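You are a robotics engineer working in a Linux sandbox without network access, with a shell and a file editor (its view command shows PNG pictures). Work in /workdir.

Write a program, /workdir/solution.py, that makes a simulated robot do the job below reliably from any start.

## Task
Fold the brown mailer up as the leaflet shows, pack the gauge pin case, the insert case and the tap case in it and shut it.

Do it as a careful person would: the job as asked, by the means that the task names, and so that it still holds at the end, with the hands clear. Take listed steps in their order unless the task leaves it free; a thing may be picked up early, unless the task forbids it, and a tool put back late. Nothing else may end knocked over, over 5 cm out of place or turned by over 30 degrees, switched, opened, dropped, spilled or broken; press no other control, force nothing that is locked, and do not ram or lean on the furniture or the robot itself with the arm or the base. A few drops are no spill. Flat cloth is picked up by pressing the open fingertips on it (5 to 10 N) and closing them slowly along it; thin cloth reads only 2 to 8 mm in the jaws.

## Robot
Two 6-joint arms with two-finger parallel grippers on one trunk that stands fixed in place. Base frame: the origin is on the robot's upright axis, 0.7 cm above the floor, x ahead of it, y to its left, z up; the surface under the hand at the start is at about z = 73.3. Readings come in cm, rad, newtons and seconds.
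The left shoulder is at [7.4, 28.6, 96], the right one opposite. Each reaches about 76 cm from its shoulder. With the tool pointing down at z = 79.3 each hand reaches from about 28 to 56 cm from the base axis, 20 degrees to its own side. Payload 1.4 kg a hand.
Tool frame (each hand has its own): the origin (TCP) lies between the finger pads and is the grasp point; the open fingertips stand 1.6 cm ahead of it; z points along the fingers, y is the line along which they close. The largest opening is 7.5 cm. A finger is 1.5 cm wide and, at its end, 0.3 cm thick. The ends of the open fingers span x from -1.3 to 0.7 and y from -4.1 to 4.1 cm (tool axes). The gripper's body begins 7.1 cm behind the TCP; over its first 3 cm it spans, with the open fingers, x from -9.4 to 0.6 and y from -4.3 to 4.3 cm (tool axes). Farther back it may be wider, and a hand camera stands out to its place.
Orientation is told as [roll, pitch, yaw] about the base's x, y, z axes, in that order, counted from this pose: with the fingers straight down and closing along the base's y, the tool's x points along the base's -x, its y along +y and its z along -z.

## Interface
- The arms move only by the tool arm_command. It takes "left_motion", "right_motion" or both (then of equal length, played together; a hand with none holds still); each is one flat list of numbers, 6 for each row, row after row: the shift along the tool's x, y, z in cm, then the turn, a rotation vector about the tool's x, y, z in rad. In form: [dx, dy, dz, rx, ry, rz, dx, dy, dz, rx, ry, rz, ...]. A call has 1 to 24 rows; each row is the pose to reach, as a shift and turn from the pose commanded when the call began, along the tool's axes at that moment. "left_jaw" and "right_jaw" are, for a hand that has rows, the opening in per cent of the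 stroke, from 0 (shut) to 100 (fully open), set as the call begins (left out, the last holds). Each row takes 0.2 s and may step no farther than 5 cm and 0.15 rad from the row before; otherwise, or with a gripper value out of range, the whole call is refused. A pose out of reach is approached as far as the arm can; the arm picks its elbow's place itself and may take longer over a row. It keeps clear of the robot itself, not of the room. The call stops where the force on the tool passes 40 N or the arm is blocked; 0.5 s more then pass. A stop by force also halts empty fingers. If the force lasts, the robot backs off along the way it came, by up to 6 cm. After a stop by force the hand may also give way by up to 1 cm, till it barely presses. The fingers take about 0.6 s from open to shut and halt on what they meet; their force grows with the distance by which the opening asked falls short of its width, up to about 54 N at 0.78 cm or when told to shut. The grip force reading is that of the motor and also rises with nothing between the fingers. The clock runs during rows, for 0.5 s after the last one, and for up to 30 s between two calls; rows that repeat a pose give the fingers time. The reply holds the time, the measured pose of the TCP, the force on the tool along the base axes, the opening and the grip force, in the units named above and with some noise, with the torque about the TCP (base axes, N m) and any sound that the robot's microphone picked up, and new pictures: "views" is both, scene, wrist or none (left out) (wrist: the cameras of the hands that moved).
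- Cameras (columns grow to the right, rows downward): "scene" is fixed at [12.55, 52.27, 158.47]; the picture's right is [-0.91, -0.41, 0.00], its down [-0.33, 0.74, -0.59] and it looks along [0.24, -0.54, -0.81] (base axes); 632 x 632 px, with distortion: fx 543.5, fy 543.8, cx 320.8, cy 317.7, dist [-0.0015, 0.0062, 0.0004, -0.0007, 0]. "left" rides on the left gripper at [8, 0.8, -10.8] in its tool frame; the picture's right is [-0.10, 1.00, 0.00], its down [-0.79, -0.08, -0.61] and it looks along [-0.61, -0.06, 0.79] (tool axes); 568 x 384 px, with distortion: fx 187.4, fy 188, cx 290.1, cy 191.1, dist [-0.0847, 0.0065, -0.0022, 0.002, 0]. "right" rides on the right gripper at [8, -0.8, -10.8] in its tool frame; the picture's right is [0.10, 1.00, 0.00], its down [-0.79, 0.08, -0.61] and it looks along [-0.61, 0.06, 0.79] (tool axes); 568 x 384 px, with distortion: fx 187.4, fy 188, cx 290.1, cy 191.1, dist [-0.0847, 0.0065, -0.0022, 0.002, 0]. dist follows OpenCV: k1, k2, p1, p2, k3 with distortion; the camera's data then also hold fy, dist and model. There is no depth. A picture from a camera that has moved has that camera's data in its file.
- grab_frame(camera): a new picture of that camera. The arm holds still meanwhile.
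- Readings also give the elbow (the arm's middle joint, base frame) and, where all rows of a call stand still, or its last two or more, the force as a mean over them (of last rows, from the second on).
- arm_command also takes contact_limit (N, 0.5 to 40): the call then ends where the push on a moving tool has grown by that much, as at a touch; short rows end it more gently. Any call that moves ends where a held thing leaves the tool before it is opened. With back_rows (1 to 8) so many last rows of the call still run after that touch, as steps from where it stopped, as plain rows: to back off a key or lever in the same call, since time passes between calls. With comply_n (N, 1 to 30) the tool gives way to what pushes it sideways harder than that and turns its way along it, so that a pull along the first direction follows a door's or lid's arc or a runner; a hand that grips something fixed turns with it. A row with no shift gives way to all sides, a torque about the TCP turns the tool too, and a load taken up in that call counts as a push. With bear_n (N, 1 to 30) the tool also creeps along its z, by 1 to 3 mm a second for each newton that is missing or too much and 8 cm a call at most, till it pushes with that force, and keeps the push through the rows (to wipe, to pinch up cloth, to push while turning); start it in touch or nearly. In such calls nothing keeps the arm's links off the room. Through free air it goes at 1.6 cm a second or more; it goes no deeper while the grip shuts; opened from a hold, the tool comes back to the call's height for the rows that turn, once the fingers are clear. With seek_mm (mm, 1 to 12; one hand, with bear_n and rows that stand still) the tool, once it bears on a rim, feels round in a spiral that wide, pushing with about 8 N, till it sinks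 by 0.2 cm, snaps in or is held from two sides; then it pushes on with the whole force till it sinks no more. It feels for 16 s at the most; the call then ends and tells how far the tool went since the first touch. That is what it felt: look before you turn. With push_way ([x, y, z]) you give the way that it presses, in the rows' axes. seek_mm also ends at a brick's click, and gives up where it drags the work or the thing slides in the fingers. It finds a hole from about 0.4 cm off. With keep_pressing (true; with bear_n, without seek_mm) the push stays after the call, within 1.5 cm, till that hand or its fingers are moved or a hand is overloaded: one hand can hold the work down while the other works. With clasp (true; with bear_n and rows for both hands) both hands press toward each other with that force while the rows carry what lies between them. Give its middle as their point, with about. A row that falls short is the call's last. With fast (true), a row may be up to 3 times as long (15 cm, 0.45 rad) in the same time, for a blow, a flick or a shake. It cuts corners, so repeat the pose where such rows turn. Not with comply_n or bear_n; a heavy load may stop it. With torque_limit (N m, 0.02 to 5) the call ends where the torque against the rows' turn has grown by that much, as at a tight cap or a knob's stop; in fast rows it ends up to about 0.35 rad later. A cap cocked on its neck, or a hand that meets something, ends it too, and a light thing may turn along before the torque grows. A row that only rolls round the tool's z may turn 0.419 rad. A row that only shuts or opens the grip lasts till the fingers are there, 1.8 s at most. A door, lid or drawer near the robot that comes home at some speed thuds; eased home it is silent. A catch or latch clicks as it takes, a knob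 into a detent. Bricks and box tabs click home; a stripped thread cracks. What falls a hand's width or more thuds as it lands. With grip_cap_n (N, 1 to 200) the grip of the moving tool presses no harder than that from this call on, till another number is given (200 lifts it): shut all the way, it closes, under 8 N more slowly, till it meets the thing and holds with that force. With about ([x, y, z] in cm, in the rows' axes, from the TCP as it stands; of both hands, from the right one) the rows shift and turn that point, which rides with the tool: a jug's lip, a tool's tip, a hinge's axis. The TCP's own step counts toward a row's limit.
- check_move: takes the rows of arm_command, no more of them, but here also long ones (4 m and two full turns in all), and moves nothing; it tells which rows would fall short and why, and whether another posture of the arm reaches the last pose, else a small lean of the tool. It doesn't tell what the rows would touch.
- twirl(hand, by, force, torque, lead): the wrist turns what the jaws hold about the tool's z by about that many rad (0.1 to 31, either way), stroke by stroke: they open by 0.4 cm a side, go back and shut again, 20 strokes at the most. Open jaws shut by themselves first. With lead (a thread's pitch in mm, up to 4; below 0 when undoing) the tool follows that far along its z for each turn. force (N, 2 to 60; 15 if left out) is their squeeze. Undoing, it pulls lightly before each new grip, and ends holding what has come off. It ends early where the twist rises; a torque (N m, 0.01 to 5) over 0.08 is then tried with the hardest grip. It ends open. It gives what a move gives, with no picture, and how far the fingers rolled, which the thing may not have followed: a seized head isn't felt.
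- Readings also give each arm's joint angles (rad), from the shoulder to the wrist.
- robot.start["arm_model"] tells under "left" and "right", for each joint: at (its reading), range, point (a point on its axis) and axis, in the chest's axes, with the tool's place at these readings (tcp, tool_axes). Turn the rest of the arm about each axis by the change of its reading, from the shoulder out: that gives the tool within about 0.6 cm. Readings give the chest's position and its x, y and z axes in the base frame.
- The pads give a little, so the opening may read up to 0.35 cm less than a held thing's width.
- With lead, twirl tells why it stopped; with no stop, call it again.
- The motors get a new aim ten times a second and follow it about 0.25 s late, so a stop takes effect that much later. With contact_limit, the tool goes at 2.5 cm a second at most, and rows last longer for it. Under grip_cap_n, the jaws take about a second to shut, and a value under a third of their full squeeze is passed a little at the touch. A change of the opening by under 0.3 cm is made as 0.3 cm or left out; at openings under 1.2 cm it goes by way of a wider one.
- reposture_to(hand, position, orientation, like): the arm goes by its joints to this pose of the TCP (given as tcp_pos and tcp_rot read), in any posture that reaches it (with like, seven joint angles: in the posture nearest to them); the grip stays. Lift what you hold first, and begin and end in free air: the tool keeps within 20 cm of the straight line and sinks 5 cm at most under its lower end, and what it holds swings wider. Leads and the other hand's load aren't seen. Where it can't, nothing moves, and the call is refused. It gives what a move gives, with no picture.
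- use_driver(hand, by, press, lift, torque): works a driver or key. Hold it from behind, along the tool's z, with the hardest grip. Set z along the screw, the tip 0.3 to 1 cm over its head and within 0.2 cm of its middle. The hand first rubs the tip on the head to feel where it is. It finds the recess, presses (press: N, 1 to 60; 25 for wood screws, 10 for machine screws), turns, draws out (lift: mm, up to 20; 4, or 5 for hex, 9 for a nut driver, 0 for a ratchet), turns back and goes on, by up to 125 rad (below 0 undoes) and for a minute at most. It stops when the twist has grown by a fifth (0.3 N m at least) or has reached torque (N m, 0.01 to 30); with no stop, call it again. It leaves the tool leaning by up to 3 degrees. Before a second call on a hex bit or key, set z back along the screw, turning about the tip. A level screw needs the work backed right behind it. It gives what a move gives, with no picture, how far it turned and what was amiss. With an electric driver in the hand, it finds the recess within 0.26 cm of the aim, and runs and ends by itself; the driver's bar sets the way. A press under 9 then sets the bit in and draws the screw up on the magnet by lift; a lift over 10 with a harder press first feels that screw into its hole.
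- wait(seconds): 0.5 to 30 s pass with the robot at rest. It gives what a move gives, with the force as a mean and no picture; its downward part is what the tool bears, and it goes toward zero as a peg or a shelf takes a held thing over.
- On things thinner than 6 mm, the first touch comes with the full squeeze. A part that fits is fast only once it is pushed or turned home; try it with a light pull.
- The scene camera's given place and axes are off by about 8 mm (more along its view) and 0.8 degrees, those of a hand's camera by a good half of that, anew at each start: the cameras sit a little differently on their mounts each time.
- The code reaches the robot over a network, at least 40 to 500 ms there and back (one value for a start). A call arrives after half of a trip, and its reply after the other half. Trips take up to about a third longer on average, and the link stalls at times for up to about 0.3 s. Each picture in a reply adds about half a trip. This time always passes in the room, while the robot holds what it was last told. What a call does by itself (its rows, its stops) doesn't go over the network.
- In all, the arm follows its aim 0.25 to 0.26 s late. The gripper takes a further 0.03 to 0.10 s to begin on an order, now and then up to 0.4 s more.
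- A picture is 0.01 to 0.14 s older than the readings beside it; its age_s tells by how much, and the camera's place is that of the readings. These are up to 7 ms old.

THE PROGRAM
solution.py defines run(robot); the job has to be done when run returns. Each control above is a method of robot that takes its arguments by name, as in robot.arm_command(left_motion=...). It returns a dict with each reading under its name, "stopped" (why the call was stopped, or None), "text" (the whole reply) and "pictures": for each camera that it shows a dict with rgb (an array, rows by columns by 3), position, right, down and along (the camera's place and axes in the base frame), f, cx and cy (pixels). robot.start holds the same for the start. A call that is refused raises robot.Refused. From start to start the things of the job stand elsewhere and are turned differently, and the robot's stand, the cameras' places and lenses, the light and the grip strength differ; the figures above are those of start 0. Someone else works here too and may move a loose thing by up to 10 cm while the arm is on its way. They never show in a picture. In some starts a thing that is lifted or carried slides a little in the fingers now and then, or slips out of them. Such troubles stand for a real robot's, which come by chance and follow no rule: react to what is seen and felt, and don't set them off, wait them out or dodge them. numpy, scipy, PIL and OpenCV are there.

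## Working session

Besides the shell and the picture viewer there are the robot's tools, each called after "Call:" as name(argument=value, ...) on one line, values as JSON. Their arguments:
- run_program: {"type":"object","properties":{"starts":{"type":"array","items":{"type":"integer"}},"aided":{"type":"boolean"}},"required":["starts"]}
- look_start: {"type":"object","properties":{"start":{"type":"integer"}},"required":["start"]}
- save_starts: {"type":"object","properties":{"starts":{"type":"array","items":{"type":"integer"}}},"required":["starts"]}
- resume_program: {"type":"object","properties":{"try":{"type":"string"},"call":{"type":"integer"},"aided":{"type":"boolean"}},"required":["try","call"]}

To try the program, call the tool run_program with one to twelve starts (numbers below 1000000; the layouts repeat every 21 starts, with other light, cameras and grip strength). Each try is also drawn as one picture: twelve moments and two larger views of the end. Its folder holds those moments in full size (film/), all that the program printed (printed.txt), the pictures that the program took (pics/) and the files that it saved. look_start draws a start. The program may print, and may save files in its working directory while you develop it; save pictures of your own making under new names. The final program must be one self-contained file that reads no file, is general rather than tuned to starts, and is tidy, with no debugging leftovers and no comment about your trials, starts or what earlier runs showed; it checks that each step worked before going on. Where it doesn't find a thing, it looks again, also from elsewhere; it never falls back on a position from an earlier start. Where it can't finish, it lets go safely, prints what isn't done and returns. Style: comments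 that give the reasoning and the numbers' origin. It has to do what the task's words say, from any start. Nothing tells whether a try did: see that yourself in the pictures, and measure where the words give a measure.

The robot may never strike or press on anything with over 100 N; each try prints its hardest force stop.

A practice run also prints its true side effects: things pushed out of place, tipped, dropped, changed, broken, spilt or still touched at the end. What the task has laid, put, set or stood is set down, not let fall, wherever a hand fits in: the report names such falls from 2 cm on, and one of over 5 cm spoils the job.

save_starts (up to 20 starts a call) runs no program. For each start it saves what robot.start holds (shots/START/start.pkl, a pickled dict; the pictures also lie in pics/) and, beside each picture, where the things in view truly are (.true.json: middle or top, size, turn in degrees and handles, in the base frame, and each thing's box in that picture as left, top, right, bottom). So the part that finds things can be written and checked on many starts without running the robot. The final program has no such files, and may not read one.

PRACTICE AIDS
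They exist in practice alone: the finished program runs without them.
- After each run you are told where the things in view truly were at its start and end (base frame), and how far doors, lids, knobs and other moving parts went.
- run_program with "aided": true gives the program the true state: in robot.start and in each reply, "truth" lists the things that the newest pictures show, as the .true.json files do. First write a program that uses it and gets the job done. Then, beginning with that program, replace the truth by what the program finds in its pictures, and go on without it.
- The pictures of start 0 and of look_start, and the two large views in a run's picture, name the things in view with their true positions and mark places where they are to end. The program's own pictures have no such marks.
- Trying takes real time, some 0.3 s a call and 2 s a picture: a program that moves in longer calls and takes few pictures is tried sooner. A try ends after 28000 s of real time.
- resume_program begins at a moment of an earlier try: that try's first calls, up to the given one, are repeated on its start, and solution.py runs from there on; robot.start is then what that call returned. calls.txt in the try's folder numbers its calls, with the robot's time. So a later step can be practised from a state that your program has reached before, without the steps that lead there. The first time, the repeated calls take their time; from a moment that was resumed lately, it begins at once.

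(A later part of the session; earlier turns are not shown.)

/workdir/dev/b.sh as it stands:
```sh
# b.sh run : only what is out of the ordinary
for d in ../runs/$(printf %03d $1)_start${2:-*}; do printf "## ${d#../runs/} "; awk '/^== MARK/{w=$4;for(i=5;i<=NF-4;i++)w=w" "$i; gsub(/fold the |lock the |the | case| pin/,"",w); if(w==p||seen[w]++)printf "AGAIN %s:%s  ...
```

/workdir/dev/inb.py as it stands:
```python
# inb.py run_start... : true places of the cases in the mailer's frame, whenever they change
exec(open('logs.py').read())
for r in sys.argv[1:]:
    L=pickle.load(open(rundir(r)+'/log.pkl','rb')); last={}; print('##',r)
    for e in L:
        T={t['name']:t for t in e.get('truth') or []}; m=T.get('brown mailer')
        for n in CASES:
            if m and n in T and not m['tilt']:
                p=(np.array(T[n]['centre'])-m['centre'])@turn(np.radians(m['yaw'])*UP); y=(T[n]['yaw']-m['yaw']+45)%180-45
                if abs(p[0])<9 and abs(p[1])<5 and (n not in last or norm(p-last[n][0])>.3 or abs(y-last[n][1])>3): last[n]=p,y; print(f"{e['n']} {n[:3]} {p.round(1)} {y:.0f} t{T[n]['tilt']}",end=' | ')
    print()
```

Call:
run_program(starts=[122,123,124,125,126,127,128,129], aided=true)

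```text
start 122: the program ran to its end; ended at 1658 s after 886 calls; force stops 1, the hardest at 40 N; side effects: none; picture: runs/065_start122/film.png
truly, at the start (base frame, cm): brown mailer middle [38.8, 23.7, 75.0], turned -129.0 degrees; gauge pin case middle [40.0, -12.1, 75.7], turned -105.0 degrees; brown mailer inside top [39.1, 23.4, 75.2], turned -129.0 degrees; insert case middle [34.5, 47.2, 75.7], turned 14.0 degrees; tap case middle [31.8, -28.4, 75.7], turned -100.0 degrees; brown mailer front wall middle [32.4, 28.9, 75.0], turned to 0.0 degrees (shut 90.0, open 0.0); brown mailer right front ear middle [24.9, 19.7, 75.0], turned to -0.0 degrees (shut 90.0, open 0.0); brown mailer right outer wall middle [30.7, 13.8, 75.0], turned to -0.0 degrees (shut 90.0, open 0.0); brown mailer right inner wall middle [26.6, 8.9, 75.0], turned to 0.0 degrees (shut 90.0, open 0.0); brown mailer right wall top middle [28.6, 11.3, 75.0], turned to 0.0 degrees (shut 90.0, open 0.0); brown mailer left front ear middle [40.0, 38.0, 75.0], turned to -0.0 degrees (shut 90.0, open 0.0); brown mailer right back ear middle [37.6, 9.3, 75.0], turned to 0.0 degrees (shut 90.0, open 0.0); brown mailer back wall middle [45.2, 18.4, 75.0], turned to -0.0 degrees (shut 90.0, open 0.0); brown mailer left outer wall middle [46.8, 33.6, 75.0], turned to -0.0 degrees (shut 90.0, open 0.0); brown mailer right lid wing middle [44.7, 4.9, 75.0], turned to 0.0 degrees (shut 90.0, open 0.0); brown mailer left wall top middle [48.9, 36.1, 75.0], turned to 0.0 degrees (shut 90.0, open 0.0)
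truly, at the end (base frame, cm): brown mailer right wall top middle [35.2, -16.2, 80.9], turned to 86.2 degrees (shut 90.0, open 0.0); brown mailer right lid wing middle [35.2, -15.3, 78.5], turned to 91.6 degrees (shut 90.0, open 0.0); brown mailer right inner wall middle [35.2, -15.8, 78.0], turned to 93.1 degrees (shut 90.0, open 0.0); brown mailer right outer wall middle [35.3, -16.5, 78.0], turned to 89.5 degrees (shut 90.0, open 0.0); brown mailer lid middle [33.9, -6.8, 80.6], turned to 91.2 degrees (shut 90.0, open 0.0); brown mailer back wall middle [39.1, -6.0, 78.0], turned to 91.3 degrees (shut 90.0, open 0.0); brown mailer front wall middle [28.5, -7.6, 77.9], turned to 89.1 degrees (shut 90.0, open 0.0); brown mailer left wall top middle [32.4, 2.6, 80.9], turned to 86.9 degrees (shut 90.0, open 0.0); brown mailer left outer wall middle [32.4, 3.0, 78.0], turned to 89.5 degrees (shut 90.0, open 0.0); brown mailer left lid wing middle [32.6, 1.8, 78.5], turned to 91.0 degrees (shut 90.0, open 0.0); brown mailer left inner wall middle [32.5, 2.3, 78.0], turned to 92.4 degrees (shut 90.0, open 0.0)
truly, parts that move: brown mailer front wall turns from 90 (shut) to 0 (open) degrees: 0 at the start, 0 to 152 on the way, 89.1 at the end; brown mailer right front ear turns from 90 (shut) to 0 (open) degrees: -0 at the start, -43.2 to 153.1 on the way, 89.5 at the end; brown mailer right outer wall turns from 90 (shut) to 0 (open) degrees: -0 at the start, -0 to 90.5 on the way, 89.5 at the end; brown mailer right inner wall turns from 90 (shut) to 0 (open) degrees: 0 at the start, 0 to 94.8 on the way, 93.1 at the end; brown mailer right wall top turns from 90 (shut) to 0 (open) degrees: 0 at the start, 0 to 99 on the way, 86.2 at the end; brown mailer left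 front ear turns from 90 (shut) to 0 (open) degrees: -0 at the start, -43.2 to 146.5 on the way, 89.5 at the end; brown mailer right back ear turns from 90 (shut) to 0 (open) degrees: 0 at the start, -27.9 to 157.1 on the way, 89.5 at the end; brown mailer back wall turns from 90 (shut) to 0 (open) degrees: -0 at the start, -0.1 to 148.2 on the way, 91.3 at the end

start 123: the program ran to its end; ended at 1503 s after 878 calls; force stops 0; side effects: none; picture: runs/065_start123/film.png
truly, at the start (base frame, cm): brown mailer middle [46.1, -0.8, 74.6], turned 3.0 degrees; gauge pin case middle [49.5, -36.2, 75.3], turned 54.0 degrees; brown mailer inside top [46.1, -0.4, 74.7], turned 3.0 degrees; insert case middle [40.2, 46.9, 75.2], turned 26.0 degrees; tap case middle [44.0, -21.7, 75.2], turned -62.0 degrees; brown mailer left front ear middle [34.7, -9.6, 74.6], turned to -0.0 degrees (shut 90.0, open 0.0); brown mailer left wall top middle [30.1, -1.7, 74.6], turned to -0.0 degrees (shut 90.0, open 0.0); brown mailer left inner wall middle [26.9, -1.9, 74.6], turned to -0.0 degrees (shut 90.0, open 0.0); brown mailer left outer wall middle [33.3, -1.5, 74.6], turned to -0.0 degrees (shut 90.0, open 0.0); brown mailer left lid wing middle [34.3, 15.1, 74.6], turned to 0.0 degrees (shut 90.0, open 0.0); brown mailer left back ear middle [33.8, 6.7, 74.6], turned to 0.0 degrees (shut 90.0, open 0.0); brown mailer front wall middle [46.5, -9.0, 74.6], turned to 0.0 degrees (shut 90.0, open 0.0); brown mailer lid middle [45.1, 15.7, 74.6], turned to -0.0 degrees (shut 90.0, open 0.0); brown mailer back wall middle [45.6, 7.5, 74.6], turned to -0.0 degrees (shut 90.0, open 0.0); brown mailer tuck flap middle [44.7, 23.4, 74.6], turned to -0.0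 degrees (shut 90.0, open 0.0); brown mailer right front ear middle [58.4, -8.2, 74.6], turned to -0.0 degrees (shut 90.0, open 0.0)
truly, at the end (base frame, cm): brown mailer right wall top middle [38.2, -20.5, 80.4], turned to 88.1 degrees (shut 90.0, open 0.0); brown mailer lid middle [38.6, -11.0, 80.2], turned to 91.5 degrees (shut 90.0, open 0.0); brown mailer right lid wing middle [38.3, -19.7, 78.0], turned to 91.3 degrees (shut 90.0, open 0.0); brown mailer right inner wall middle [38.2, -20.1, 77.6], turned to 91.2 degrees (shut 90.0, open 0.0); brown mailer right outer wall middle [38.2, -20.9, 77.5], turned to 89.5 degrees (shut 90.0, open 0.0); brown mailer front wall middle [33.1, -10.8, 77.5], turned to 89.4 degrees (shut 90.0, open 0.0); brown mailer tuck flap middle [33.4, -10.8, 77.4], turned to 88.1 degrees (shut 90.0, open 0.0); brown mailer back wall middle [43.9, -11.2, 77.5], turned to 91.0 degrees (shut 90.0, open 0.0); brown mailer left wall top middle [38.9, -1.5, 80.4], turned to 87.8 degrees (shut 90.0, open 0.0); brown mailer left inner wall middle [38.9, -1.9, 77.6], turned to 91.5 degrees (shut 90.0, open 0.0); brown mailer left outer wall middle [38.9, -1.2, 77.5], turned to 89.5 degrees (shut 90.0, open 0.0)
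truly, parts that move: brown mailer left front ear turns from 90 (shut) to 0 (open) degrees: -0 at the start, -43.4 to 149 on the way, 89.5 at the end; brown mailer left wall top turns from 90 (shut) to 0 (open) degrees: -0 at the start, -0.1 to 99.1 on the way, 87.8 at the end; brown mailer left inner wall turns from 90 (shut) to 0 (open) degrees: -0 at the start, -0 to 93.6 on the way, 91.5 at the end; brown mailer left outer wall turns from 90 (shut) to 0 (open) degrees: -0 at the start, -1.2 to 90.5 on the way, 89.5 at the end; brown mailer left lid wing turns from 90 (shut) to 0 (open) degrees: 0 at the start, -19.9 to 155.2 on the way, 90.8 at the end; brown mailer left back ear turns from 90 (shut) to 0 (open) degrees: 0 at the start, -26.7 to 144.8 on the way, 89.5 at the end; brown mailer front wall turns from 90 (shut) to 0 (open) degrees: 0 at the start, 0 to 152.1 on the way, 89.4 at the end; brown mailer lid turns from 90 (shut) to 0 (open) degrees: -0 at the start, -24.7 to 91.5 on the way, 91.5 at the end

start 124: the program ran to its end; ended at 1827 s after 986 calls; force stops 0; side effects: none; picture: runs/065_start124/film.png
truly, at the start (base frame, cm): brown mailer middle [54.4, 13.4, 74.1], turned 79.0 degrees; gauge pin case middle [74.8, -13.5, 74.8], turned 152.0 degrees; brown mailer inside top [54.1, 13.5, 74.3], turned 79.0 degrees; insert case middle [68.8, 40.6, 74.8], turned -118.0 degrees; tap case middle [49.3, -22.0, 74.8], turned 66.0 degrees; brown mailer tuck flap middle [30.7, 18.1, 74.1], turned to -0.0 degrees (shut 90.0, open 0.0); brown mailer lid middle [38.3, 16.6, 74.1], turned to -0.0 degrees (shut 90.0, open 0.0); brown mailer right lid wing middle [40.3, 27.2, 74.1], turned to 0.0 degrees (shut 90.0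, open 0.0); brown mailer back wall middle [46.3, 15.0, 74.1], turned to -0.0 degrees (shut 90.0, open 0.0); brown mailer left lid wing middle [36.2, 6.0, 74.1], turned to 0.0 degrees (shut 90.0, open 0.0); brown mailer right back ear middle [48.7, 26.6, 74.1], turned to 0.0 degrees (shut 90.0, open 0.0); brown mailer left back ear middle [44.1, 3.3, 74.1], turned to 0.0 degrees (shut 90.0, open 0.0); brown mailer right outer wall middle [56.9, 25.9, 74.1], turned to -0.0 degrees (shut 90.0, open 0.0); brown mailer right wall top middle [57.5, 29.1, 74.1], turned to 0.0 degrees (shut 90.0, open 0.0); brown mailer right inner wall middle [58.2, 32.2, 74.1], turned to 0.0 degrees (shut 90.0, open 0.0); brown mailer left outer wall middle [52.0, 0.9, 74.1], turned to -0.0 degrees (shut 90.0, open 0.0)
truly, at the end (base frame, cm): tap case middle [47.0, -7.2, 75.1], turned 37.0 degrees; brown mailer right wall top middle [38.5, -16.4, 79.9], turned to 87.5 degrees (shut 90.0, open 0.0); brown mailer right lid wing middle [39.2, -15.8, 78.5], turned to 93.2 degrees (shut 90.0, open 0.0); brown mailer right outer wall middle [38.2, -16.6, 77.0], turned to 89.5 degrees (shut 90.0, open 0.0); brown mailer lid middle [46.2, -10.8, 80.6], turned to 83.0 degrees (shut 90.0, open 0.0); brown mailer tuck flap middle [43.0, -6.6, 78.7], turned to 95.3 degrees (shut 90.0, open 0.0); brown mailer back wall middle [49.4, -14.9, 77.0], turned to 89.5 degrees (shut 90.0, open 0.0); brown mailer front wall middle [42.8, -6.3, 77.0], turned to 89.4 degrees (shut 90.0, open 0.0); brown mailer left wall top middle [53.6, -4.8, 79.9], turned to 86.9 degrees (shut 90.0, open 0.0); brown mailer left lid wing middle [52.7, -5.4, 78.5], turned to 97.2 degrees (shut 90.0, open 0.0); brown mailer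 left outer wall middle [53.9, -4.6, 77.0], turned to 89.5 degrees (shut 90.0, open 0.0)
truly, parts that move: brown mailer tuck flap turns from 90 (shut) to 0 (open) degrees: -0 at the start, -14.5 to 121.4 on the way, 95.3 at the end; brown mailer lid turns from 90 (shut) to 0 (open) degrees: -0 at the start, -28.5 to 83.3 on the way, 83 at the end; brown mailer right lid wing turns from 90 (shut) to 0 (open) degrees: 0 at the start, -17.5 to 158.2 on the way, 93.2 at the end; brown mailer back wall turns from 90 (shut) to 0 (open) degrees: -0 at the start, -0 to 147.8 on the way, 89.5 at the end; brown mailer left lid wing turns from 90 (shut) to 0 (open) degrees: 0 at the start, 0 to 158.1 on the way, 97.2 at the end; brown mailer right back ear turns from 90 (shut) to 0 (open) degrees: 0 at the start, -27.3 to 157.1 on the way, 89.5 at the end; brown mailer left back ear turns from 90 (shut) to 0 (open) degrees: 0 at the start, -27.8 to 150.8 on the way, 89.5 at the end; brown mailer right outer wall turns from 90 (shut) to 0 (open) degrees: -0 at the start, -0 to 90.5 on the way, 89.5 at the end

start 125: the program ran to its end; ended at 1565 s after 887 calls; force stops 0; side effects: none; picture: runs/065_start125/film.png
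truly, at the start (base frame, cm): brown mailer middle [47.7, 3.8, 73.7], turned -89.0 degrees; gauge pin case middle [41.5, -27.0, 74.4], turned 24.0 degrees; brown mailer inside top [48.1, 3.8, 73.8], turned -89.0 degrees; insert case middle [68.5, 25.6, 74.3], turned 134.0 degrees; tap case middle [58.8, -16.6, 74.3], turned -140.0 degrees; brown mailer left front ear middle [39.2, 15.5, 73.7], turned to -0.0 degrees (shut 90.0, open 0.0); brown mailer front wall middle [39.4, 3.6, 73.7], turned to 0.0 degrees (shut 90.0, open 0.0); brown mailer left outer wall middle [47.4, 16.5, 73.7], turned to -0.0 degrees (shut 90.0, open 0.0); brown mailer left wall top middle [47.3, 19.8, 73.7], turned to 0.0 degrees (shut 90.0, open 0.0); brown mailer left inner wall middle [47.2, 23.0, 73.7], turned to 0.0 degrees (shut 90.0, open 0.0); brown mailer right front ear middle [39.8, -8.3, 73.7], turned to -0.0 degrees (shut 90.0, open 0.0); brown mailer left back ear middle [55.5, 15.9, 73.7], turned to 0.0 degrees (shut 90.0, open 0.0); brown mailer back wall middle [56.0, 4.0, 73.7], turned to -0.0 degrees (shut 90.0, open 0.0); brown mailer right outer wall middle [48.0, -8.9, 73.7], turned to -0.0 degrees (shut 90.0, open 0.0); brown mailer right wall top middle [48.0, -12.2, 73.7], turned to 0.0 degrees (shut 90.0, open 0.0); brown mailer right inner wall middle [48.1, -15.4, 73.7], turned to 0.0 degrees (shut 90.0, open 0.0)
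truly, at the end (base frame, cm): brown mailer right wall top middle [34.0, -13.4, 79.5], turned to 82.9 degrees (shut 90.0, open 0.0); brown mailer right lid wing middle [34.4, -12.6, 77.1], turned to 91.4 degrees (shut 90.0, open 0.0); brown mailer right outer wall middle [33.9, -13.7, 76.6], turned to 89.6 degrees (shut 90.0, open 0.0); brown mailer right inner wall middle [34.1, -13.0, 76.7], turned to 96.4 degrees (shut 90.0, open 0.0); brown mailer lid middle [37.6, -4.5, 79.2], turned to 91.5 degrees (shut 90.0, open 0.0); brown mailer left wall top middle [41.1, 4.3, 79.5], turned to 84.6 degrees (shut 90.0, open 0.0); brown mailer back wall middle [42.5, -6.5, 76.6], turned to 91.0 degrees (shut 90.0, open 0.0); brown mailer left outer wall middle [41.2, 4.6, 76.6], turned to 89.5 degrees (shut 90.0, open 0.0); brown mailer left inner wall middle [41.0, 3.9, 76.7], turned to 94.6 degrees (shut 90.0, open 0.0); brown mailer tuck flap middle [32.8, -2.6, 76.4], turned to 88.1 degrees (shut 90.0, open 0.0); brown mailer front wall middle [32.5, -2.5, 76.5], turned to 89.4 degrees (shut 90.0, open 0.0)
truly, parts that move: brown mailer left front ear turns from 90 (shut) to 0 (open) degrees: -0 at the start, -37.2 to 148.3 on the way, 89.5 at the end; brown mailer front wall turns from 90 (shut) to 0 (open) degrees: 0 at the start, 0 to 150.5 on the way, 89.4 at the end; brown mailer left outer wall turns from 90 (shut) to 0 (open) degrees: -0 at the start, -0 to 90.5 on the way, 89.5 at the end; brown mailer left wall top turns from 90 (shut) to 0 (open) degrees: 0 at the start, -0.1 to 98.9 on the way, 84.6 at the end; brown mailer left inner wall turns from 90 (shut) to 0 (open) degrees: 0 at the start, 0 to 96.6 on the way, 94.6 at the end; brown mailer right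 front ear turns from 90 (shut) to 0 (open) degrees: -0 at the start, -37.2 to 154.1 on the way, 89.5 at the end; brown mailer left back ear turns from 90 (shut) to 0 (open) degrees: 0 at the start, -24.4 to 150.6 on the way, 89.5 at the end; brown mailer back wall turns from 90 (shut) to 0 (open) degrees: -0 at the start, -0.5 to 147.3 on the way, 91 at the end

start 126: the program ran to its end; ended at 1518 s after 868 calls; force stops 0; side effects: none; picture: runs/065_start126/film.png
truly, at the start (base frame, cm): brown mailer middle [37.2, -4.1, 73.5], turned -42.0 degrees; gauge pin case middle [28.9, -28.2, 74.2], turned 29.0 degrees; brown mailer inside top [37.4, -3.8, 73.6], turned -42.0 degrees; insert case middle [36.2, 35.1, 74.1], turned 78.0 degrees; tap case middle [51.4, -39.7, 74.1], turned 176.0 degrees; brown mailer left back ear middle [33.7, 9.9, 73.5], turned to 0.0 degrees (shut 90.0, open 0.0); brown mailer left outer wall middle [27.6, 4.3, 73.5], turned to -0.0 degrees (shut 90.0, open 0.0); brown mailer left wall top middle [25.2, 6.5, 73.5], turned to 0.0 degrees (shut 90.0, open 0.0); brown mailer left inner wall middle [22.8, 8.6, 73.5], turned to 0.0 degrees (shut 90.0, open 0.0); brown mailer left lid wing middle [40.0, 15.4, 73.5], turned to 0.0 degrees (shut 90.0, open 0.0); brown mailer back wall middle [42.7, 2.1, 73.5], turned to -0.0 degrees (shut 90.0, open 0.0); brown mailer left front ear middle [22.9, -2.4, 73.5], turned to -0.0 degrees (shut 90.0, open 0.0); brown mailer lid middle [48.1, 8.2, 73.5], turned to -0.0 degrees (shut 90.0, open 0.0); brown mailer front wall middle [31.7, -10.3, 73.5], turned to 0.0 degrees (shut 90.0, open 0.0); brown mailer tuck flap middle [53.2, 14.0, 73.5], turned to -0.0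 degrees (shut 90.0, open 0.0); brown mailer right front ear middle [40.6, -18.1, 73.5], turned to -0.0 degrees (shut 90.0, open 0.0)
truly, at the end (base frame, cm): brown mailer left wall top middle [34.4, 16.0, 79.3], turned to 87.7 degrees (shut 90.0, open 0.0); brown mailer left lid wing middle [35.0, 15.4, 76.9], turned to 91.0 degrees (shut 90.0, open 0.0); brown mailer left outer wall middle [34.2, 16.3, 76.4], turned to 89.5 degrees (shut 90.0, open 0.0); brown mailer lid middle [40.5, 8.7, 79.0], turned to 91.5 degrees (shut 90.0, open 0.0); brown mailer back wall middle [44.6, 12.1, 76.4], turned to 91.0 degrees (shut 90.0, open 0.0); brown mailer front wall middle [36.3, 5.2, 76.3], turned to 89.4 degrees (shut 90.0, open 0.0); brown mailer right wall top middle [46.6, 1.4, 79.3], turned to 89.2 degrees (shut 90.0, open 0.0); brown mailer right inner wall middle [46.3, 1.7, 76.4], turned to 90.1 degrees (shut 90.0, open 0.0); brown mailer right outer wall middle [46.8, 1.1, 76.4], turned to 89.5 degrees (shut 90.0, open 0.0)
truly, parts that move: brown mailer left back ear turns from 90 (shut) to 0 (open) degrees: 0 at the start, -27.5 to 151.1 on the way, 89.5 at the end; brown mailer left outer wall turns from 90 (shut) to 0 (open) degrees: -0 at the start, -0 to 90.5 on the way, 89.5 at the end; brown mailer left wall top turns from 90 (shut) to 0 (open) degrees: 0 at the start, 0 to 98.8 on the way, 87.7 at the end; brown mailer left inner wall turns from 90 (shut) to 0 (open) degrees: 0 at the start, 0 to 93.5 on the way, 91.6 at the end; brown mailer left lid wing turns from 90 (shut) to 0 (open) degrees: 0 at the start, -16.4 to 156.5 on the way, 91 at the end; brown mailer back wall turns from 90 (shut) to 0 (open) degrees: -0 at the start, -0 to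 147.9 on the way, 91 at the end; brown mailer left front ear turns from 90 (shut) to 0 (open) degrees: -0 at the start, -45.3 to 153.1 on the way, 89.5 at the end; brown mailer lid turns from 90 (shut) to 0 (open) degrees: -0 at the start, -38.2 to 91.5 on the way, 91.5 at the end

start 127: the program ran to its end; ended at 1669 s after 851 calls; force stops 0; side effects: none; picture: runs/065_start127/film.png
truly, at the start (base frame, cm): brown mailer middle [41.6, -2.5, 74.7], turned -35.0 degrees; gauge pin case middle [40.9, -23.6, 75.4], turned -95.0 degrees; brown mailer inside top [41.9, -2.2, 74.8], turned -35.0 degrees; insert case middle [30.0, 29.3, 75.3], turned -68.0 degrees; tap case middle [64.5, -28.1, 75.3], turned 48.0 degrees; brown mailer left inner wall middle [26.0, 8.6, 74.7], turned to 0.0 degrees (shut 90.0, open 0.0); brown mailer left wall top middle [28.6, 6.8, 74.7], turned to 0.0 degrees (shut 90.0, open 0.0); brown mailer left outer wall middle [31.2, 4.9, 74.7], turned to -0.0 degrees (shut 90.0, open 0.0); brown mailer left front ear middle [27.2, -2.3, 74.7], turned to -0.0 degrees (shut 90.0, open 0.0); brown mailer left back ear middle [36.7, 11.0, 74.7], turned to 0.0 degrees (shut 90.0, open 0.0); brown mailer front wall middle [36.8, -9.2, 74.7], turned to 0.0 degrees (shut 90.0, open 0.0); brown mailer left lid wing middle [42.3, 17.2, 74.7], turned to 0.0 degrees (shut 90.0, open 0.0); brown mailer back wall middle [46.4, 4.3, 74.7], turned to -0.0 degrees (shut 90.0, open 0.0); brown mailer right front ear middle [46.6, -16.0, 74.7], turned to -0.0 degrees (shut 90.0, open 0.0); brown mailer lid middle [51.1, 10.9, 74.7], turned to -0.0 degrees (shut 90.0, open 0.0); brown mailer right outer wall middle [52.0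, -9.9, 74.7], turned to -0.0 degrees (shut 90.0, open 0.0)
truly, at the end (base frame, cm): brown mailer right wall top middle [35.3, -17.0, 80.5], turned to 88.7 degrees (shut 90.0, open 0.0); brown mailer right lid wing middle [35.3, -16.2, 78.1], turned to 89.6 degrees (shut 90.0, open 0.0); brown mailer right outer wall middle [35.3, -17.3, 77.6], turned to 89.5 degrees (shut 90.0, open 0.0); brown mailer right inner wall middle [35.2, -16.6, 77.6], turned to 90.6 degrees (shut 90.0, open 0.0); brown mailer lid middle [34.7, -7.5, 80.2], turned to 91.5 degrees (shut 90.0, open 0.0); brown mailer front wall middle [29.2, -7.8, 77.5], turned to 89.4 degrees (shut 90.0, open 0.0); brown mailer tuck flap middle [29.5, -7.8, 77.4], turned to 88.0 degrees (shut 90.0, open 0.0); brown mailer left wall top middle [34.0, 2.0, 80.5], turned to 86.8 degrees (shut 90.0, open 0.0); brown mailer back wall middle [39.9, -7.1, 77.6], turned to 91.0 degrees (shut 90.0, open 0.0); brown mailer left outer wall middle [33.9, 2.4, 77.6], turned to 89.5 degrees (shut 90.0, open 0.0); brown mailer left lid wing middle [34.1, 1.2, 78.1], turned to 89.8 degrees (shut 90.0, open 0.0); brown mailer left inner wall middle [34.0, 1.6, 77.7], turned to 92.5 degrees (shut 90.0, open 0.0)
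truly, parts that move: brown mailer left inner wall turns from 90 (shut) to 0 (open) degrees: 0 at the start, 0 to 94.3 on the way, 92.5 at the end; brown mailer left wall top turns from 90 (shut) to 0 (open) degrees: 0 at the start, 0 to 99 on the way, 86.8 at the end; brown mailer left outer wall turns from 90 (shut) to 0 (open) degrees: -0 at the start, -0 to 90.5 on the way, 89.5 at the end; brown mailer left front ear turns from 90 (shut) to 0 (open) degrees: -0 at the start, -44.8 to 149.4 on the way, 89.5 at the end; brown mailer left back ear turns from 90 (shut) to 0 (open) degrees: 0 at the start, -26.2 to 153.1 on the way, 89.5 at the end; brown mailer front wall turns from 90 (shut) to 0 (open) degrees: 0 at the start, 0 to 152.4 on the way, 89.4 at the end; brown mailer left lid wing turns from 90 (shut) to 0 (open) degrees: 0 at the start, -19.5 to 155.6 on the way, 89.8 at the end; brown mailer back wall turns from 90 (shut) to 0 (open) degrees: -0 at the start, -0 to 147.8 on the way, 91 at the end

start 128: the program ran to its end; ended at 1506 s after 899 calls; force stops 0; side effects: none; picture: runs/065_start128/film.png
truly, at the start (base frame, cm): brown mailer middle [34.1, 5.8, 73.8], turned 147.0 degrees; gauge pin case middle [56.6, -18.3, 74.5], turned 173.0 degrees; brown mailer inside top [33.9, 5.4, 73.9], turned 147.0 degrees; insert case middle [35.9, 30.4, 74.4], turned -21.0 degrees; tap case middle [45.4, -25.8, 74.4], turned -148.0 degrees; brown mailer right front ear middle [28.7, 19.1, 73.8], turned to -0.0 degrees (shut 90.0, open 0.0); brown mailer right outer wall middle [23.4, 12.8, 73.8], turned to -0.0 degrees (shut 90.0, open 0.0); brown mailer front wall middle [38.6, 12.7, 73.8], turned to 0.0 degrees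 (shut 90.0, open 0.0); brown mailer right wall top middle [20.7, 14.5, 73.8], turned to -0.0 degrees (shut 90.0, open 0.0); brown mailer right back ear middle [19.7, 5.4, 73.8], turned to 0.0 degrees (shut 90.0, open 0.0); brown mailer right inner wall middle [18.1, 16.3, 73.8], turned to 0.0 degrees (shut 90.0, open 0.0); brown mailer back wall middle [29.5, -1.2, 73.8], turned to -0.0 degrees (shut 90.0, open 0.0); brown mailer left front ear middle [48.5, 6.1, 73.8], turned to -0.0 degrees (shut 90.0, open 0.0); brown mailer left outer wall middle [44.8, -1.2, 73.8], turned to -0.0 degrees (shut 90.0, open 0.0); brown mailer right lid wing middle [16.0, -2.1, 73.8], turned to 0.0 degrees (shut 90.0, open 0.0); brown mailer lid middle [25.1, -8.0, 73.8], turned to -0.0 degrees (shut 90.0, open 0.0)
truly, at the end (base frame, cm): brown mailer left wall top middle [34.3, 15.2, 79.6], turned to 86.6 degrees (shut 90.0, open 0.0); brown mailer left lid wing middle [34.8, 14.6, 77.2], turned to 90.2 degrees (shut 90.0, open 0.0); brown mailer left outer wall middle [34.0, 15.4, 76.7], turned to 89.5 degrees (shut 90.0, open 0.0); brown mailer left inner wall middle [34.5, 14.9, 76.8], turned to 92.7 degrees (shut 90.0, open 0.0); brown mailer lid middle [40.1, 7.7, 79.4], turned to 91.5 degrees (shut 90.0, open 0.0); brown mailer back wall middle [44.3, 10.9, 76.7], turned to 91.0 degrees (shut 90.0, open 0.0); brown mailer tuck flap middle [36.0, 4.5, 76.6], turned to 88.0 degrees (shut 90.0, open 0.0); brown mailer front wall middle [35.8, 4.3, 76.7], turned to 89.4 degrees (shut 90.0, open 0.0); brown mailer right wall top middle [45.9, 0.1, 79.6], turned to 82.8 degrees (shut 90.0, open 0.0); brown mailer right inner wall middle [45.7, 0.4, 76.8], turned to 96.4 degrees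 (shut 90.0, open 0.0); brown mailer right outer wall middle [46.1, -0.1, 76.7], turned to 89.6 degrees (shut 90.0, open 0.0)
truly, parts that move: brown mailer right front ear turns from 90 (shut) to 0 (open) degrees: -0 at the start, -47.1 to 153 on the way, 89.5 at the end; brown mailer right outer wall turns from 90 (shut) to 0 (open) degrees: -0 at the start, -0 to 90.4 on the way, 89.6 at the end; brown mailer front wall turns from 90 (shut) to 0 (open) degrees: 0 at the start, 0 to 153.1 on the way, 89.4 at the end; brown mailer right wall top turns from 90 (shut) to 0 (open) degrees: -0 at the start, -0.1 to 99.3 on the way, 82.8 at the end; brown mailer right back ear turns from 90 (shut) to 0 (open) degrees: 0 at the start, -27.3 to 148.2 on the way, 89.5 at the end; brown mailer right inner wall turns from 90 (shut) to 0 (open) degrees: 0 at the start, 0 to 100.2 on the way, 96.4 at the end; brown mailer back wall turns from 90 (shut) to 0 (open) degrees: -0 at the start, -0.7 to 147.8 on the way, 91 at the end; brown mailer left front ear turns from 90 (shut) to 0 (open) degrees: -0 at the start, -47.1 to 148.3 on the way, 89.5 at the end

start 129: the program ran to its end; ended at 1405 s after 837 calls; force stops 0; side effects: none; picture: runs/065_start129/film.png
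truly, at the start (base frame, cm): brown mailer middle [42.0, 0.8, 73.9], turned -110.0 degrees; gauge pin case middle [44.8, -24.6, 74.6], turned -126.0 degrees; brown mailer inside top [42.4, 0.6, 74.1], turned -110.0 degrees; insert case middle [55.7, 45.8, 74.6], turned -39.0 degrees; tap case middle [61.0, -29.6, 74.6], turned -155.0 degrees; brown mailer left front ear middle [38.4, 14.7, 73.9], turned to -0.0 degrees (shut 90.0, open 0.0); brown mailer left outer wall middle [46.4, 12.8, 73.9], turned to -0.0 degrees (shut 90.0, open 0.0); brown mailer left wall top middle [47.5, 15.8, 73.9], turned to 0.0 degrees (shut 90.0, open 0.0); brown mailer left inner wall middle [48.6, 18.8, 73.9], turned to 0.0 degrees (shut 90.0, open 0.0); brown mailer front wall middle [34.2, 3.6, 73.9], turned to 0.0 degrees (shut 90.0, open 0.0); brown mailer left back ear middle [53.7, 9.1, 73.9], turned to 0.0 degrees (shut 90.0, open 0.0); brown mailer back wall middle [49.8, -2.1, 73.9], turned to -0.0 degrees (shut 90.0, open 0.0); brown mailer right front ear middle [30.3, -7.6, 73.9], turned to -0.0 degrees (shut 90.0, open 0.0); brown mailer left lid wing middle [61.2, 5.3, 73.9], turned to 0.0 degrees (shut 90.0, open 0.0); brown mailer right outer wall middle [37.7, -11.2, 73.9], turned to -0.0 degrees (shut 90.0, open 0.0); brown mailer lid middle [57.5, -4.8, 73.9], turned to -0.0 degrees (shut 90.0, open 0.0)
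truly, at the end (base frame, cm): brown mailer right wall top middle [40.8, -21.2, 79.8], turned to 84.7 degrees (shut 90.0, open 0.0); brown mailer lid middle [41.6, -11.8, 79.5], turned to 91.5 degrees (shut 90.0, open 0.0); brown mailer right lid wing middle [41.0, -20.4, 77.4], turned to 91.7 degrees (shut 90.0, open 0.0); brown mailer right inner wall middle [40.9, -20.9, 77.0], turned to 94.6 degrees (shut 90.0, open 0.0); brown mailer right outer wall middle [40.8, -21.6, 76.9], turned to 89.5 degrees (shut 90.0, open 0.0); brown mailer front wall middle [36.2, -11.3, 76.8], turned to 89.4 degrees (shut 90.0, open 0.0); brown mailer tuck flap middle [36.5, -11.4, 76.7], turned to 88.1 degrees (shut 90.0, open 0.0); brown mailer back wall middle [46.9, -12.2, 76.9], turned to 91.0 degrees (shut 90.0, open 0.0); brown mailer left wall top middle [42.3, -2.3, 79.8], turned to 83.8 degrees (shut 90.0, open 0.0); brown mailer left inner wall middle [42.3, -2.6, 77.0], turned to 95.5 degrees (shut 90.0, open 0.0); brown mailer left outer wall middle [42.3, -1.9, 76.9], turned to 89.5 degrees (shut 90.0, open 0.0)
truly, parts that move: brown mailer left front ear turns from 90 (shut) to 0 (open) degrees: -0 at the start, -40.4 to 152.3 on the way, 89.5 at the end; brown mailer left outer wall turns from 90 (shut) to 0 (open) degrees: -0 at the start, -0 to 90.4 on the way, 89.5 at the end; brown mailer left wall top turns from 90 (shut) to 0 (open) degrees: 0 at the start, -0.1 to 99.3 on the way, 83.8 at the end; brown mailer left inner wall turns from 90 (shut) to 0 (open) degrees: 0 at the start, 0 to 98.8 on the way, 95.5 at the end; brown mailer front wall turns from 90 (shut) to 0 (open) degrees: 0 at the start, 0 to 151.3 on the way, 89.4 at the end; brown mailer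 left back ear turns from 90 (shut) to 0 (open) degrees: 0 at the start, -36.6 to 151.8 on the way, 89.5 at the end; brown mailer back wall turns from 90 (shut) to 0 (open) degrees: -0 at the start, -0.3 to 150.1 on the way, 91 at the end; brown mailer right front ear turns from 90 (shut) to 0 (open) degrees: -0 at the start, -40.4 to 146.7 on the way, 89.5 at the end
```

```bash
cd /workdir/dev; sh b.sh 65 | cut -c1-200; python3 inb.py 65_124; tail -62 ../runs/065_start124/out.txt | cut -c1-170
```

```text
## 065_start122 
  !! 64 stopped in row 1 (left hand): the force on the tool passed its limit at 40 N (the 
  (21) pry the front wall up: the left hand was stopped <pry, follow] 
  !! 542 stopped in row 4 (right hand): the held thing left the tool; the commanded pose i DONE  carry 8 drag 2 pick 4
## 065_start123 AGAIN 104:pry front wall up |  DONE  carry 6 drag 2 pick 4
## 065_start124  DONE  carry 8 drag 2 pick 4 shove 4 fetch 1
## 065_start125 
  !! 451 stopped in row 5 (left hand): the held thing left the tool; the commanded pose is DONE  carry 6 drag 2 pick 5
## 065_start126 
  (166) fold the left front ear: the right hand has missed the card <fold_ear, take_hold, pinch]  DONE  carry 6 drag 2 pick 4
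## 065_start127 AGAIN 74:pry front wall up | 
  !! 823 stopped in row 14 (right hand): the held thing left the tool; the commanded pose  DONE  carry 5 drag 1 pick 5
## 065_start128 
  !! 623 stopped in row 9 (right hand): the held thing left the tool; the commanded pose i
  (589) pack the tap case: the right hand was stopped on its way <pack, approach, travel]  DONE  carry 7 pick 7 shove 1
## 065_start129  DONE  carry 5 drag 2 pick 5
## 65_124
566 gau [4.1 0.3 9.1] 90 t12 | 567 gau [5.  0.3 1.7] 90 t12 | 568 gau [4.8 0.5 1.4] 91 t11 | 569 gau [4.9 0.5 1. ] 91 t0 | 623 ins [-2.6  1.2  9.1] 0 t22 | 627 ins [-3.3  0.8  7.9] 0 t21 | 628 ins [-2.1  2.1  1.8] 0 t22 | 630 gau [5.5 0.5 1. ] 90 t0 | 630 ins [-1.6  2.3  1.6] 1 t21 | 631 ins [-1.7  2.2  1. ] 1 t0 | 682 tap [-3.6 -2.7  8.7] 1 t8 | 683 tap [-3.3 -2.8  8.2] 1 t8 | 684 tap [-3.5 -2.5  8.4] 1 t8 | 687 tap [-2.6 -2.5  1.3] 1 t8 | 689 tap [-2.8 -2.4  1.8] 1 t7 | 690 tap [-3.2 -2.3  1.1] 1 t7 | 735 ins [-1.8  2.5  1. ] 2 t0 | 
    690 r down at [-2.6 -2.   1.3] err [-0.4  0.3  0.3] [ 0.  1. -0.] F [1. 1. 2.] T [  5. -12.  -0.] w 2.58
  inspect left {'height': 25, 'roll': 0}
  in 698  gau [5.5 0.4] 90 ([5.6 0.6] 91) ins [-1.8  2.4] 2 ([-1.8  2.4] 0) tap [-3.2 -2.3] 1 ([-3.1 -2.2] 1)
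== MARK 698 pack the tap case t 1257.1 cpu 48
  carry right {'lift': 1.5, 'slant': 75, 'along': 4, 'camera': 1} [ 44.    12.   -90.01] goal [ 44.    12.   -90.01]
    713 r carried at [  1.  -13.8   3.7] err [-0.2 -0.2  0.3] [-0.  1. -0.] F [-1.  1.  4.] T [-12.  11.  -7.] w 0.27
  >> 719 carried 0.88 [44.  11.9 74. ] -91 | 44.2 11.6 74.1 -91.0 0 FW=90/90 BW=89/90 RFE=84/90? RBE=91/90 ROW=88/90 RWT=86/88 RIW=94/92 RLW=-4/-4 LFE=96/90 LBE=90/90? LO
  wing left {'side': 'left', 'lean': 42}
    734 l top at [-5.2  3.9 11.9] err [ 0.1 -0.4 -0.2] [-2.  0. -1.] F [-3. -6. 11.] T [ 22.  12. -17.] w 0.23
  >> 741 0.79 [44.1 11.8 74. ] -89 | 44.4 11.6 74.1 -89.0 0 FW=90/90 BW=89/90 RFE=84/90? RBE=91/90? ROW=88/90? RWT=86/88 RIW=94/92 RLW=-4/-4 LFE=96/90 LBE=90/90? LOW=89/9
== MARK 741 fold the left lid wing t 1348.3 cpu 49
  carry left {'lift': 1.5, 'slant': 75, 'along': -4, 'camera': -1} [ 42.   -12.   -90.01] goal [ 42.   -12.   -90.01]
    756 l carried at [19.5 -7.7  3.7] err [-0.2  0.1  0.3] [-0.  0.  0.] F [-1.  1.  2.] T [ -6. -18.  -3.] w 0.27
  >> 762 carried 0.77 [ 42.2 -11.6  74. ] -89 | 42.3 -11.7 74.1 -89.0 0 FW=90/90 BW=89/90 RFE=84/90 RBE=91/90? ROW=88/90? RWT=86/88 RIW=94/92 RLW=-4/-4? LFE=96/90? LBE=90
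  wing right {'side': 'right', 'lean': 42}
    779 r top at [ 5.   4.1 11.9] err [-0.3 -0.2 -0.2] [-1.  1.  0.] F [ 4. -4. 12.] T [ 6.  2. 17.] w 0.23
  >> 786 0.75 [ 42.3 -11.3  74. ] -90 | 42.3 -11.5 74.1 -90.0 0 FW=90/90 BW=89/90 RFE=84/90? RBE=91/90 ROW=88/90 RWT=86/88 RIW=94/92 RLW=94/93 LFE=96/90? LBE=90/90? LOW=8
== MARK 786 fold the right lid wing t 1444.4 cpu 51
  tuck {'side': 'left', 'sway': 38, 'slant': 48, 'held': Grasp(panel='front wall', along=5.0, slant=45, camera=1)}
    817 l top at [-4.2  9.2 15. ] err [-0.1 -0.1  0.7] [ 1. -0.  0.] F [-6. -5.  5.] T [-20.  15. -10.] w 0.23
  >> 827 0.84 [ 42.5 -11.5  74. ] -90 | 42.5 -11.6 74.1 -91.0 0 FW=90/90 BW=89/90 LID=-4/-6 TF=68/67 RFE=84/90 RBE=91/90 ROW=88/90 RWT=86/88 RIW=94/92 RLW=94/93 LFE=96/90
== MARK 827 fold the tuck flap t 1515.2 cpu 52
  carry right {'lift': 1.5, 'slant': 75, 'along': -4, 'camera': 1} [  48.    -12.   -150.01] goal [  48.    -12.   -150.01]
    841 r carried at [-6.3  6.2  3.6] err [-0.2 -0.1  0.2] [-0.  0.  0.] F [-0. -1.  1.] T [-24. -16.   4.] w 0.27
  >> 847 carried 0.82 [ 47.8 -11.5  74. ] -150 | 47.9 -11.8 74.1 -150.0 0 FW=90/90 BW=89/90 LID=-4/-6 TF=68/67 RFE=84/90? RBE=91/90? ROW=88/90? RWT=86/88 RIW=94/92 RLW=94
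  inspect left {'height': 25, 'roll': 180}
  in 855  gau [5.5 0.5] 90 ([5.4 0.5] 93) ins [-1.7  2.4] 2 ([-1.9  2.5] 2) tap [-3.3 -2.3] 1 ([-3.4 -2.3] 1)
  shove tap case left {'spot': array([-3.39, -2.27,  1.75]), 'lean': 30, 'camera': (1, 0, 0)}
    871 l pull 4.199999999999999 at [-2.4 -1.7  2.1] err [1.  0.6 0.4] [ 1. -1. -2.] F [-2. -1.  8.] T [-25.  -2.  -8.] w 0.0
  inspect left {'height': 25, 'roll': 180}
  in 879  gau [5.5 0.5] 90 ([5.4 0.6] 92) ins [-1.7  2.4] 2 ([-1.8  2.5] 3) tap [-3.3 -2.3] 0 ([-3.2 -2.2] 1)
  shove tap case left {'spot': array([-3.18, -2.22,  1.75]), 'lean': 30, 'camera': (1, 0, 0)}
    892 l pull 4.199999999999999 at [-2.3 -1.8  2.2] err [0.9 0.4 0.5] [ 1. -1. -1.] F [-1. -4.  9.] T [-29.   2.  -6.] w 0.0
  inspect left {'height': 25, 'roll': 180}
  in 900  gau [5.5 0.5] 90 ([5.4 0.7] 92) ins [-1.7  2.5] 2 ([-1.9  2.6] 3) tap [-3.2 -2.3] 0 ([-3.3 -2.1] 0)
  shove tap case left {'spot': array([-3.32, -2.14,  1.75]), 'lean': 30, 'camera': (1, 0, 0)}
    915 l pull 4.6 at [-2.1 -1.9  2.1] err [1.2 0.2 0.3] [ 1. -2. -2.] F [-3. -2. 10.] T [-29.  -7.  -5.] w 0.0
  inspect left {'height': 25, 'roll': 180}
  in 924  gau [5.6 0.6] 90 ([5.5 0.7] 89) ins [-1.7  2.5] 2 ([-1.9  2.7] 2) tap [-3.2 -2.1] 0 ([-3.4 -2. ] 1)
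  shove tap case left {'spot': array([-3.41, -2.04,  1.75]), 'lean': 30, 'camera': (1, 0, 0)}
    939 l pull 4.6 at [-1.5 -2.1  1.9] err [ 1.9 -0.1  0.2] [-0. -2. -3.] F [-2. -1. 10.] T [-34.  30.   7.] w 0.0
  lid right {'lean': 20, 'camera': 1, 'firm': 3.5}
    949 r  at [-0.   6.4 18. ] err [-0.1 -0.1  0.1] [-0.  0. -0.] F [-8.  4.  1.] T [  2. -12.  -4.] w 5.97
    950 r  at [-0.1  3.7 16.8] err [-0.1 -0.1  0. ] [-0.  0.  0.] F [-8.  4.  2.] T [-12.  -4.   6.] w 5.66
    951 r  at [-0.1  1.5 15.3] err [-0.2 -0.2  0.1] [-1.  0. -0.] F [-6.  3.  2.] T [-10.  -1.  11.] w 5.36
    952 r  at [ 0.   0.1 13.6] err [-0.   0.1  0.3] [-0.  0.  0.] F [-5.  4.  4.] T [-3. -8.  6.] w 5.05
    953 r  at [ 0.1  0.3 12.6] err [-0.   0.4  0.2] [ 0.  0. -0.] F [-0.  1.  7.] T [-8. -9.  6.] w 4.48
    954 r  at [ 0.  -1.3 10.9] err [-0.1 -0.1  0.2] [-1.  0.  0.] F [-5.  1.  3.] T [-11.  -8.   8.] w 3.72
    955 r  at [ 0.  -3.4  6.7] err [-0.  -0.7 -0.1] [-2. -0.  1.] F [ 1. -1.  7.] T [ -7. -17.   2.] w 3.72
    956 r  at [-0.1 -3.6  6.3] err [-0.2 -0.4 -0.4] [-1.  1.  0.] F [-2. -0. -1.] T [19.  5.  3.] w 4.1
    957 r  at [ 0.  -3.9  6.8] err [-0.1 -0.1  0.1] [-0. -0.  0.] F [-1. -0.  2.] T [14.  7. -8.] w 4.9
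    958 r  at [ 0.1 -4.2  6.9] err [0.  0.1 0.1] [ 1. -0.  0.] F [ 5. -2.  6.] T [22.  4. -5.] w 5.81
    959 r  at [ 0.1 -4.5  7.1] err [0.  0.4 0.5] [ 2. -0.  0.] F [ 6. -3. 11.] T [44. -4. -8.] w 6.99
  >> 965 0.77 [ 45.7 -10.3  74. ] -142 | 45.9 -10.5 74.1 -143.0 0 FW=90/89 BW=89/90 LID=83/82 TF=96/97 RFE=84/90? RBE=91/90? ROW=88/90 RWT=86/88 RIW=94/92 RLW=93/93 LFE=9
  press right {'lean': 0, 'camera': 1}
    975 r  at [-0.1 -4.5  7. ] err [-0.1 -0.2  0.4] [ 0. -0. -0.] F [-6.  0. 11.] T [31. -7.  0.] w 5.81
    976 r  at [-0.2 -4.8  7.1] err [-0.2  0.2  0.7] [2. 0. 0.] F [ 6. -1. 12.] T [55.  3. -9.] w 6.99
  >> 983 0.74 [ 45.9 -10.5  74. ] -142 | 45.9 -10.5 74.1 -143.0 0 FW=90/89 BW=89/90 LID=83/83 TF=96/95 RFE=84/90? RBE=91/90? ROW=88/90 RWT=86/88 RIW=94/92 RLW=93/93 LFE=9
== MARK 983 shut the lid t 1824.3 cpu 59
  >> 986 recovered 0.74 [ 45.9 -10.5  74. ] -142 | 45.9 -10.5 74.1 -143.0 0 FW=90/89 BW=89/90 LID=88/83 TF=76/95 RFE=84/90? RBE=91/90? ROW=88/90 RWT=86/88 RIW=94/92? RLW=
DONE
== MARK 986 end t 1824.3 cpu 59
```

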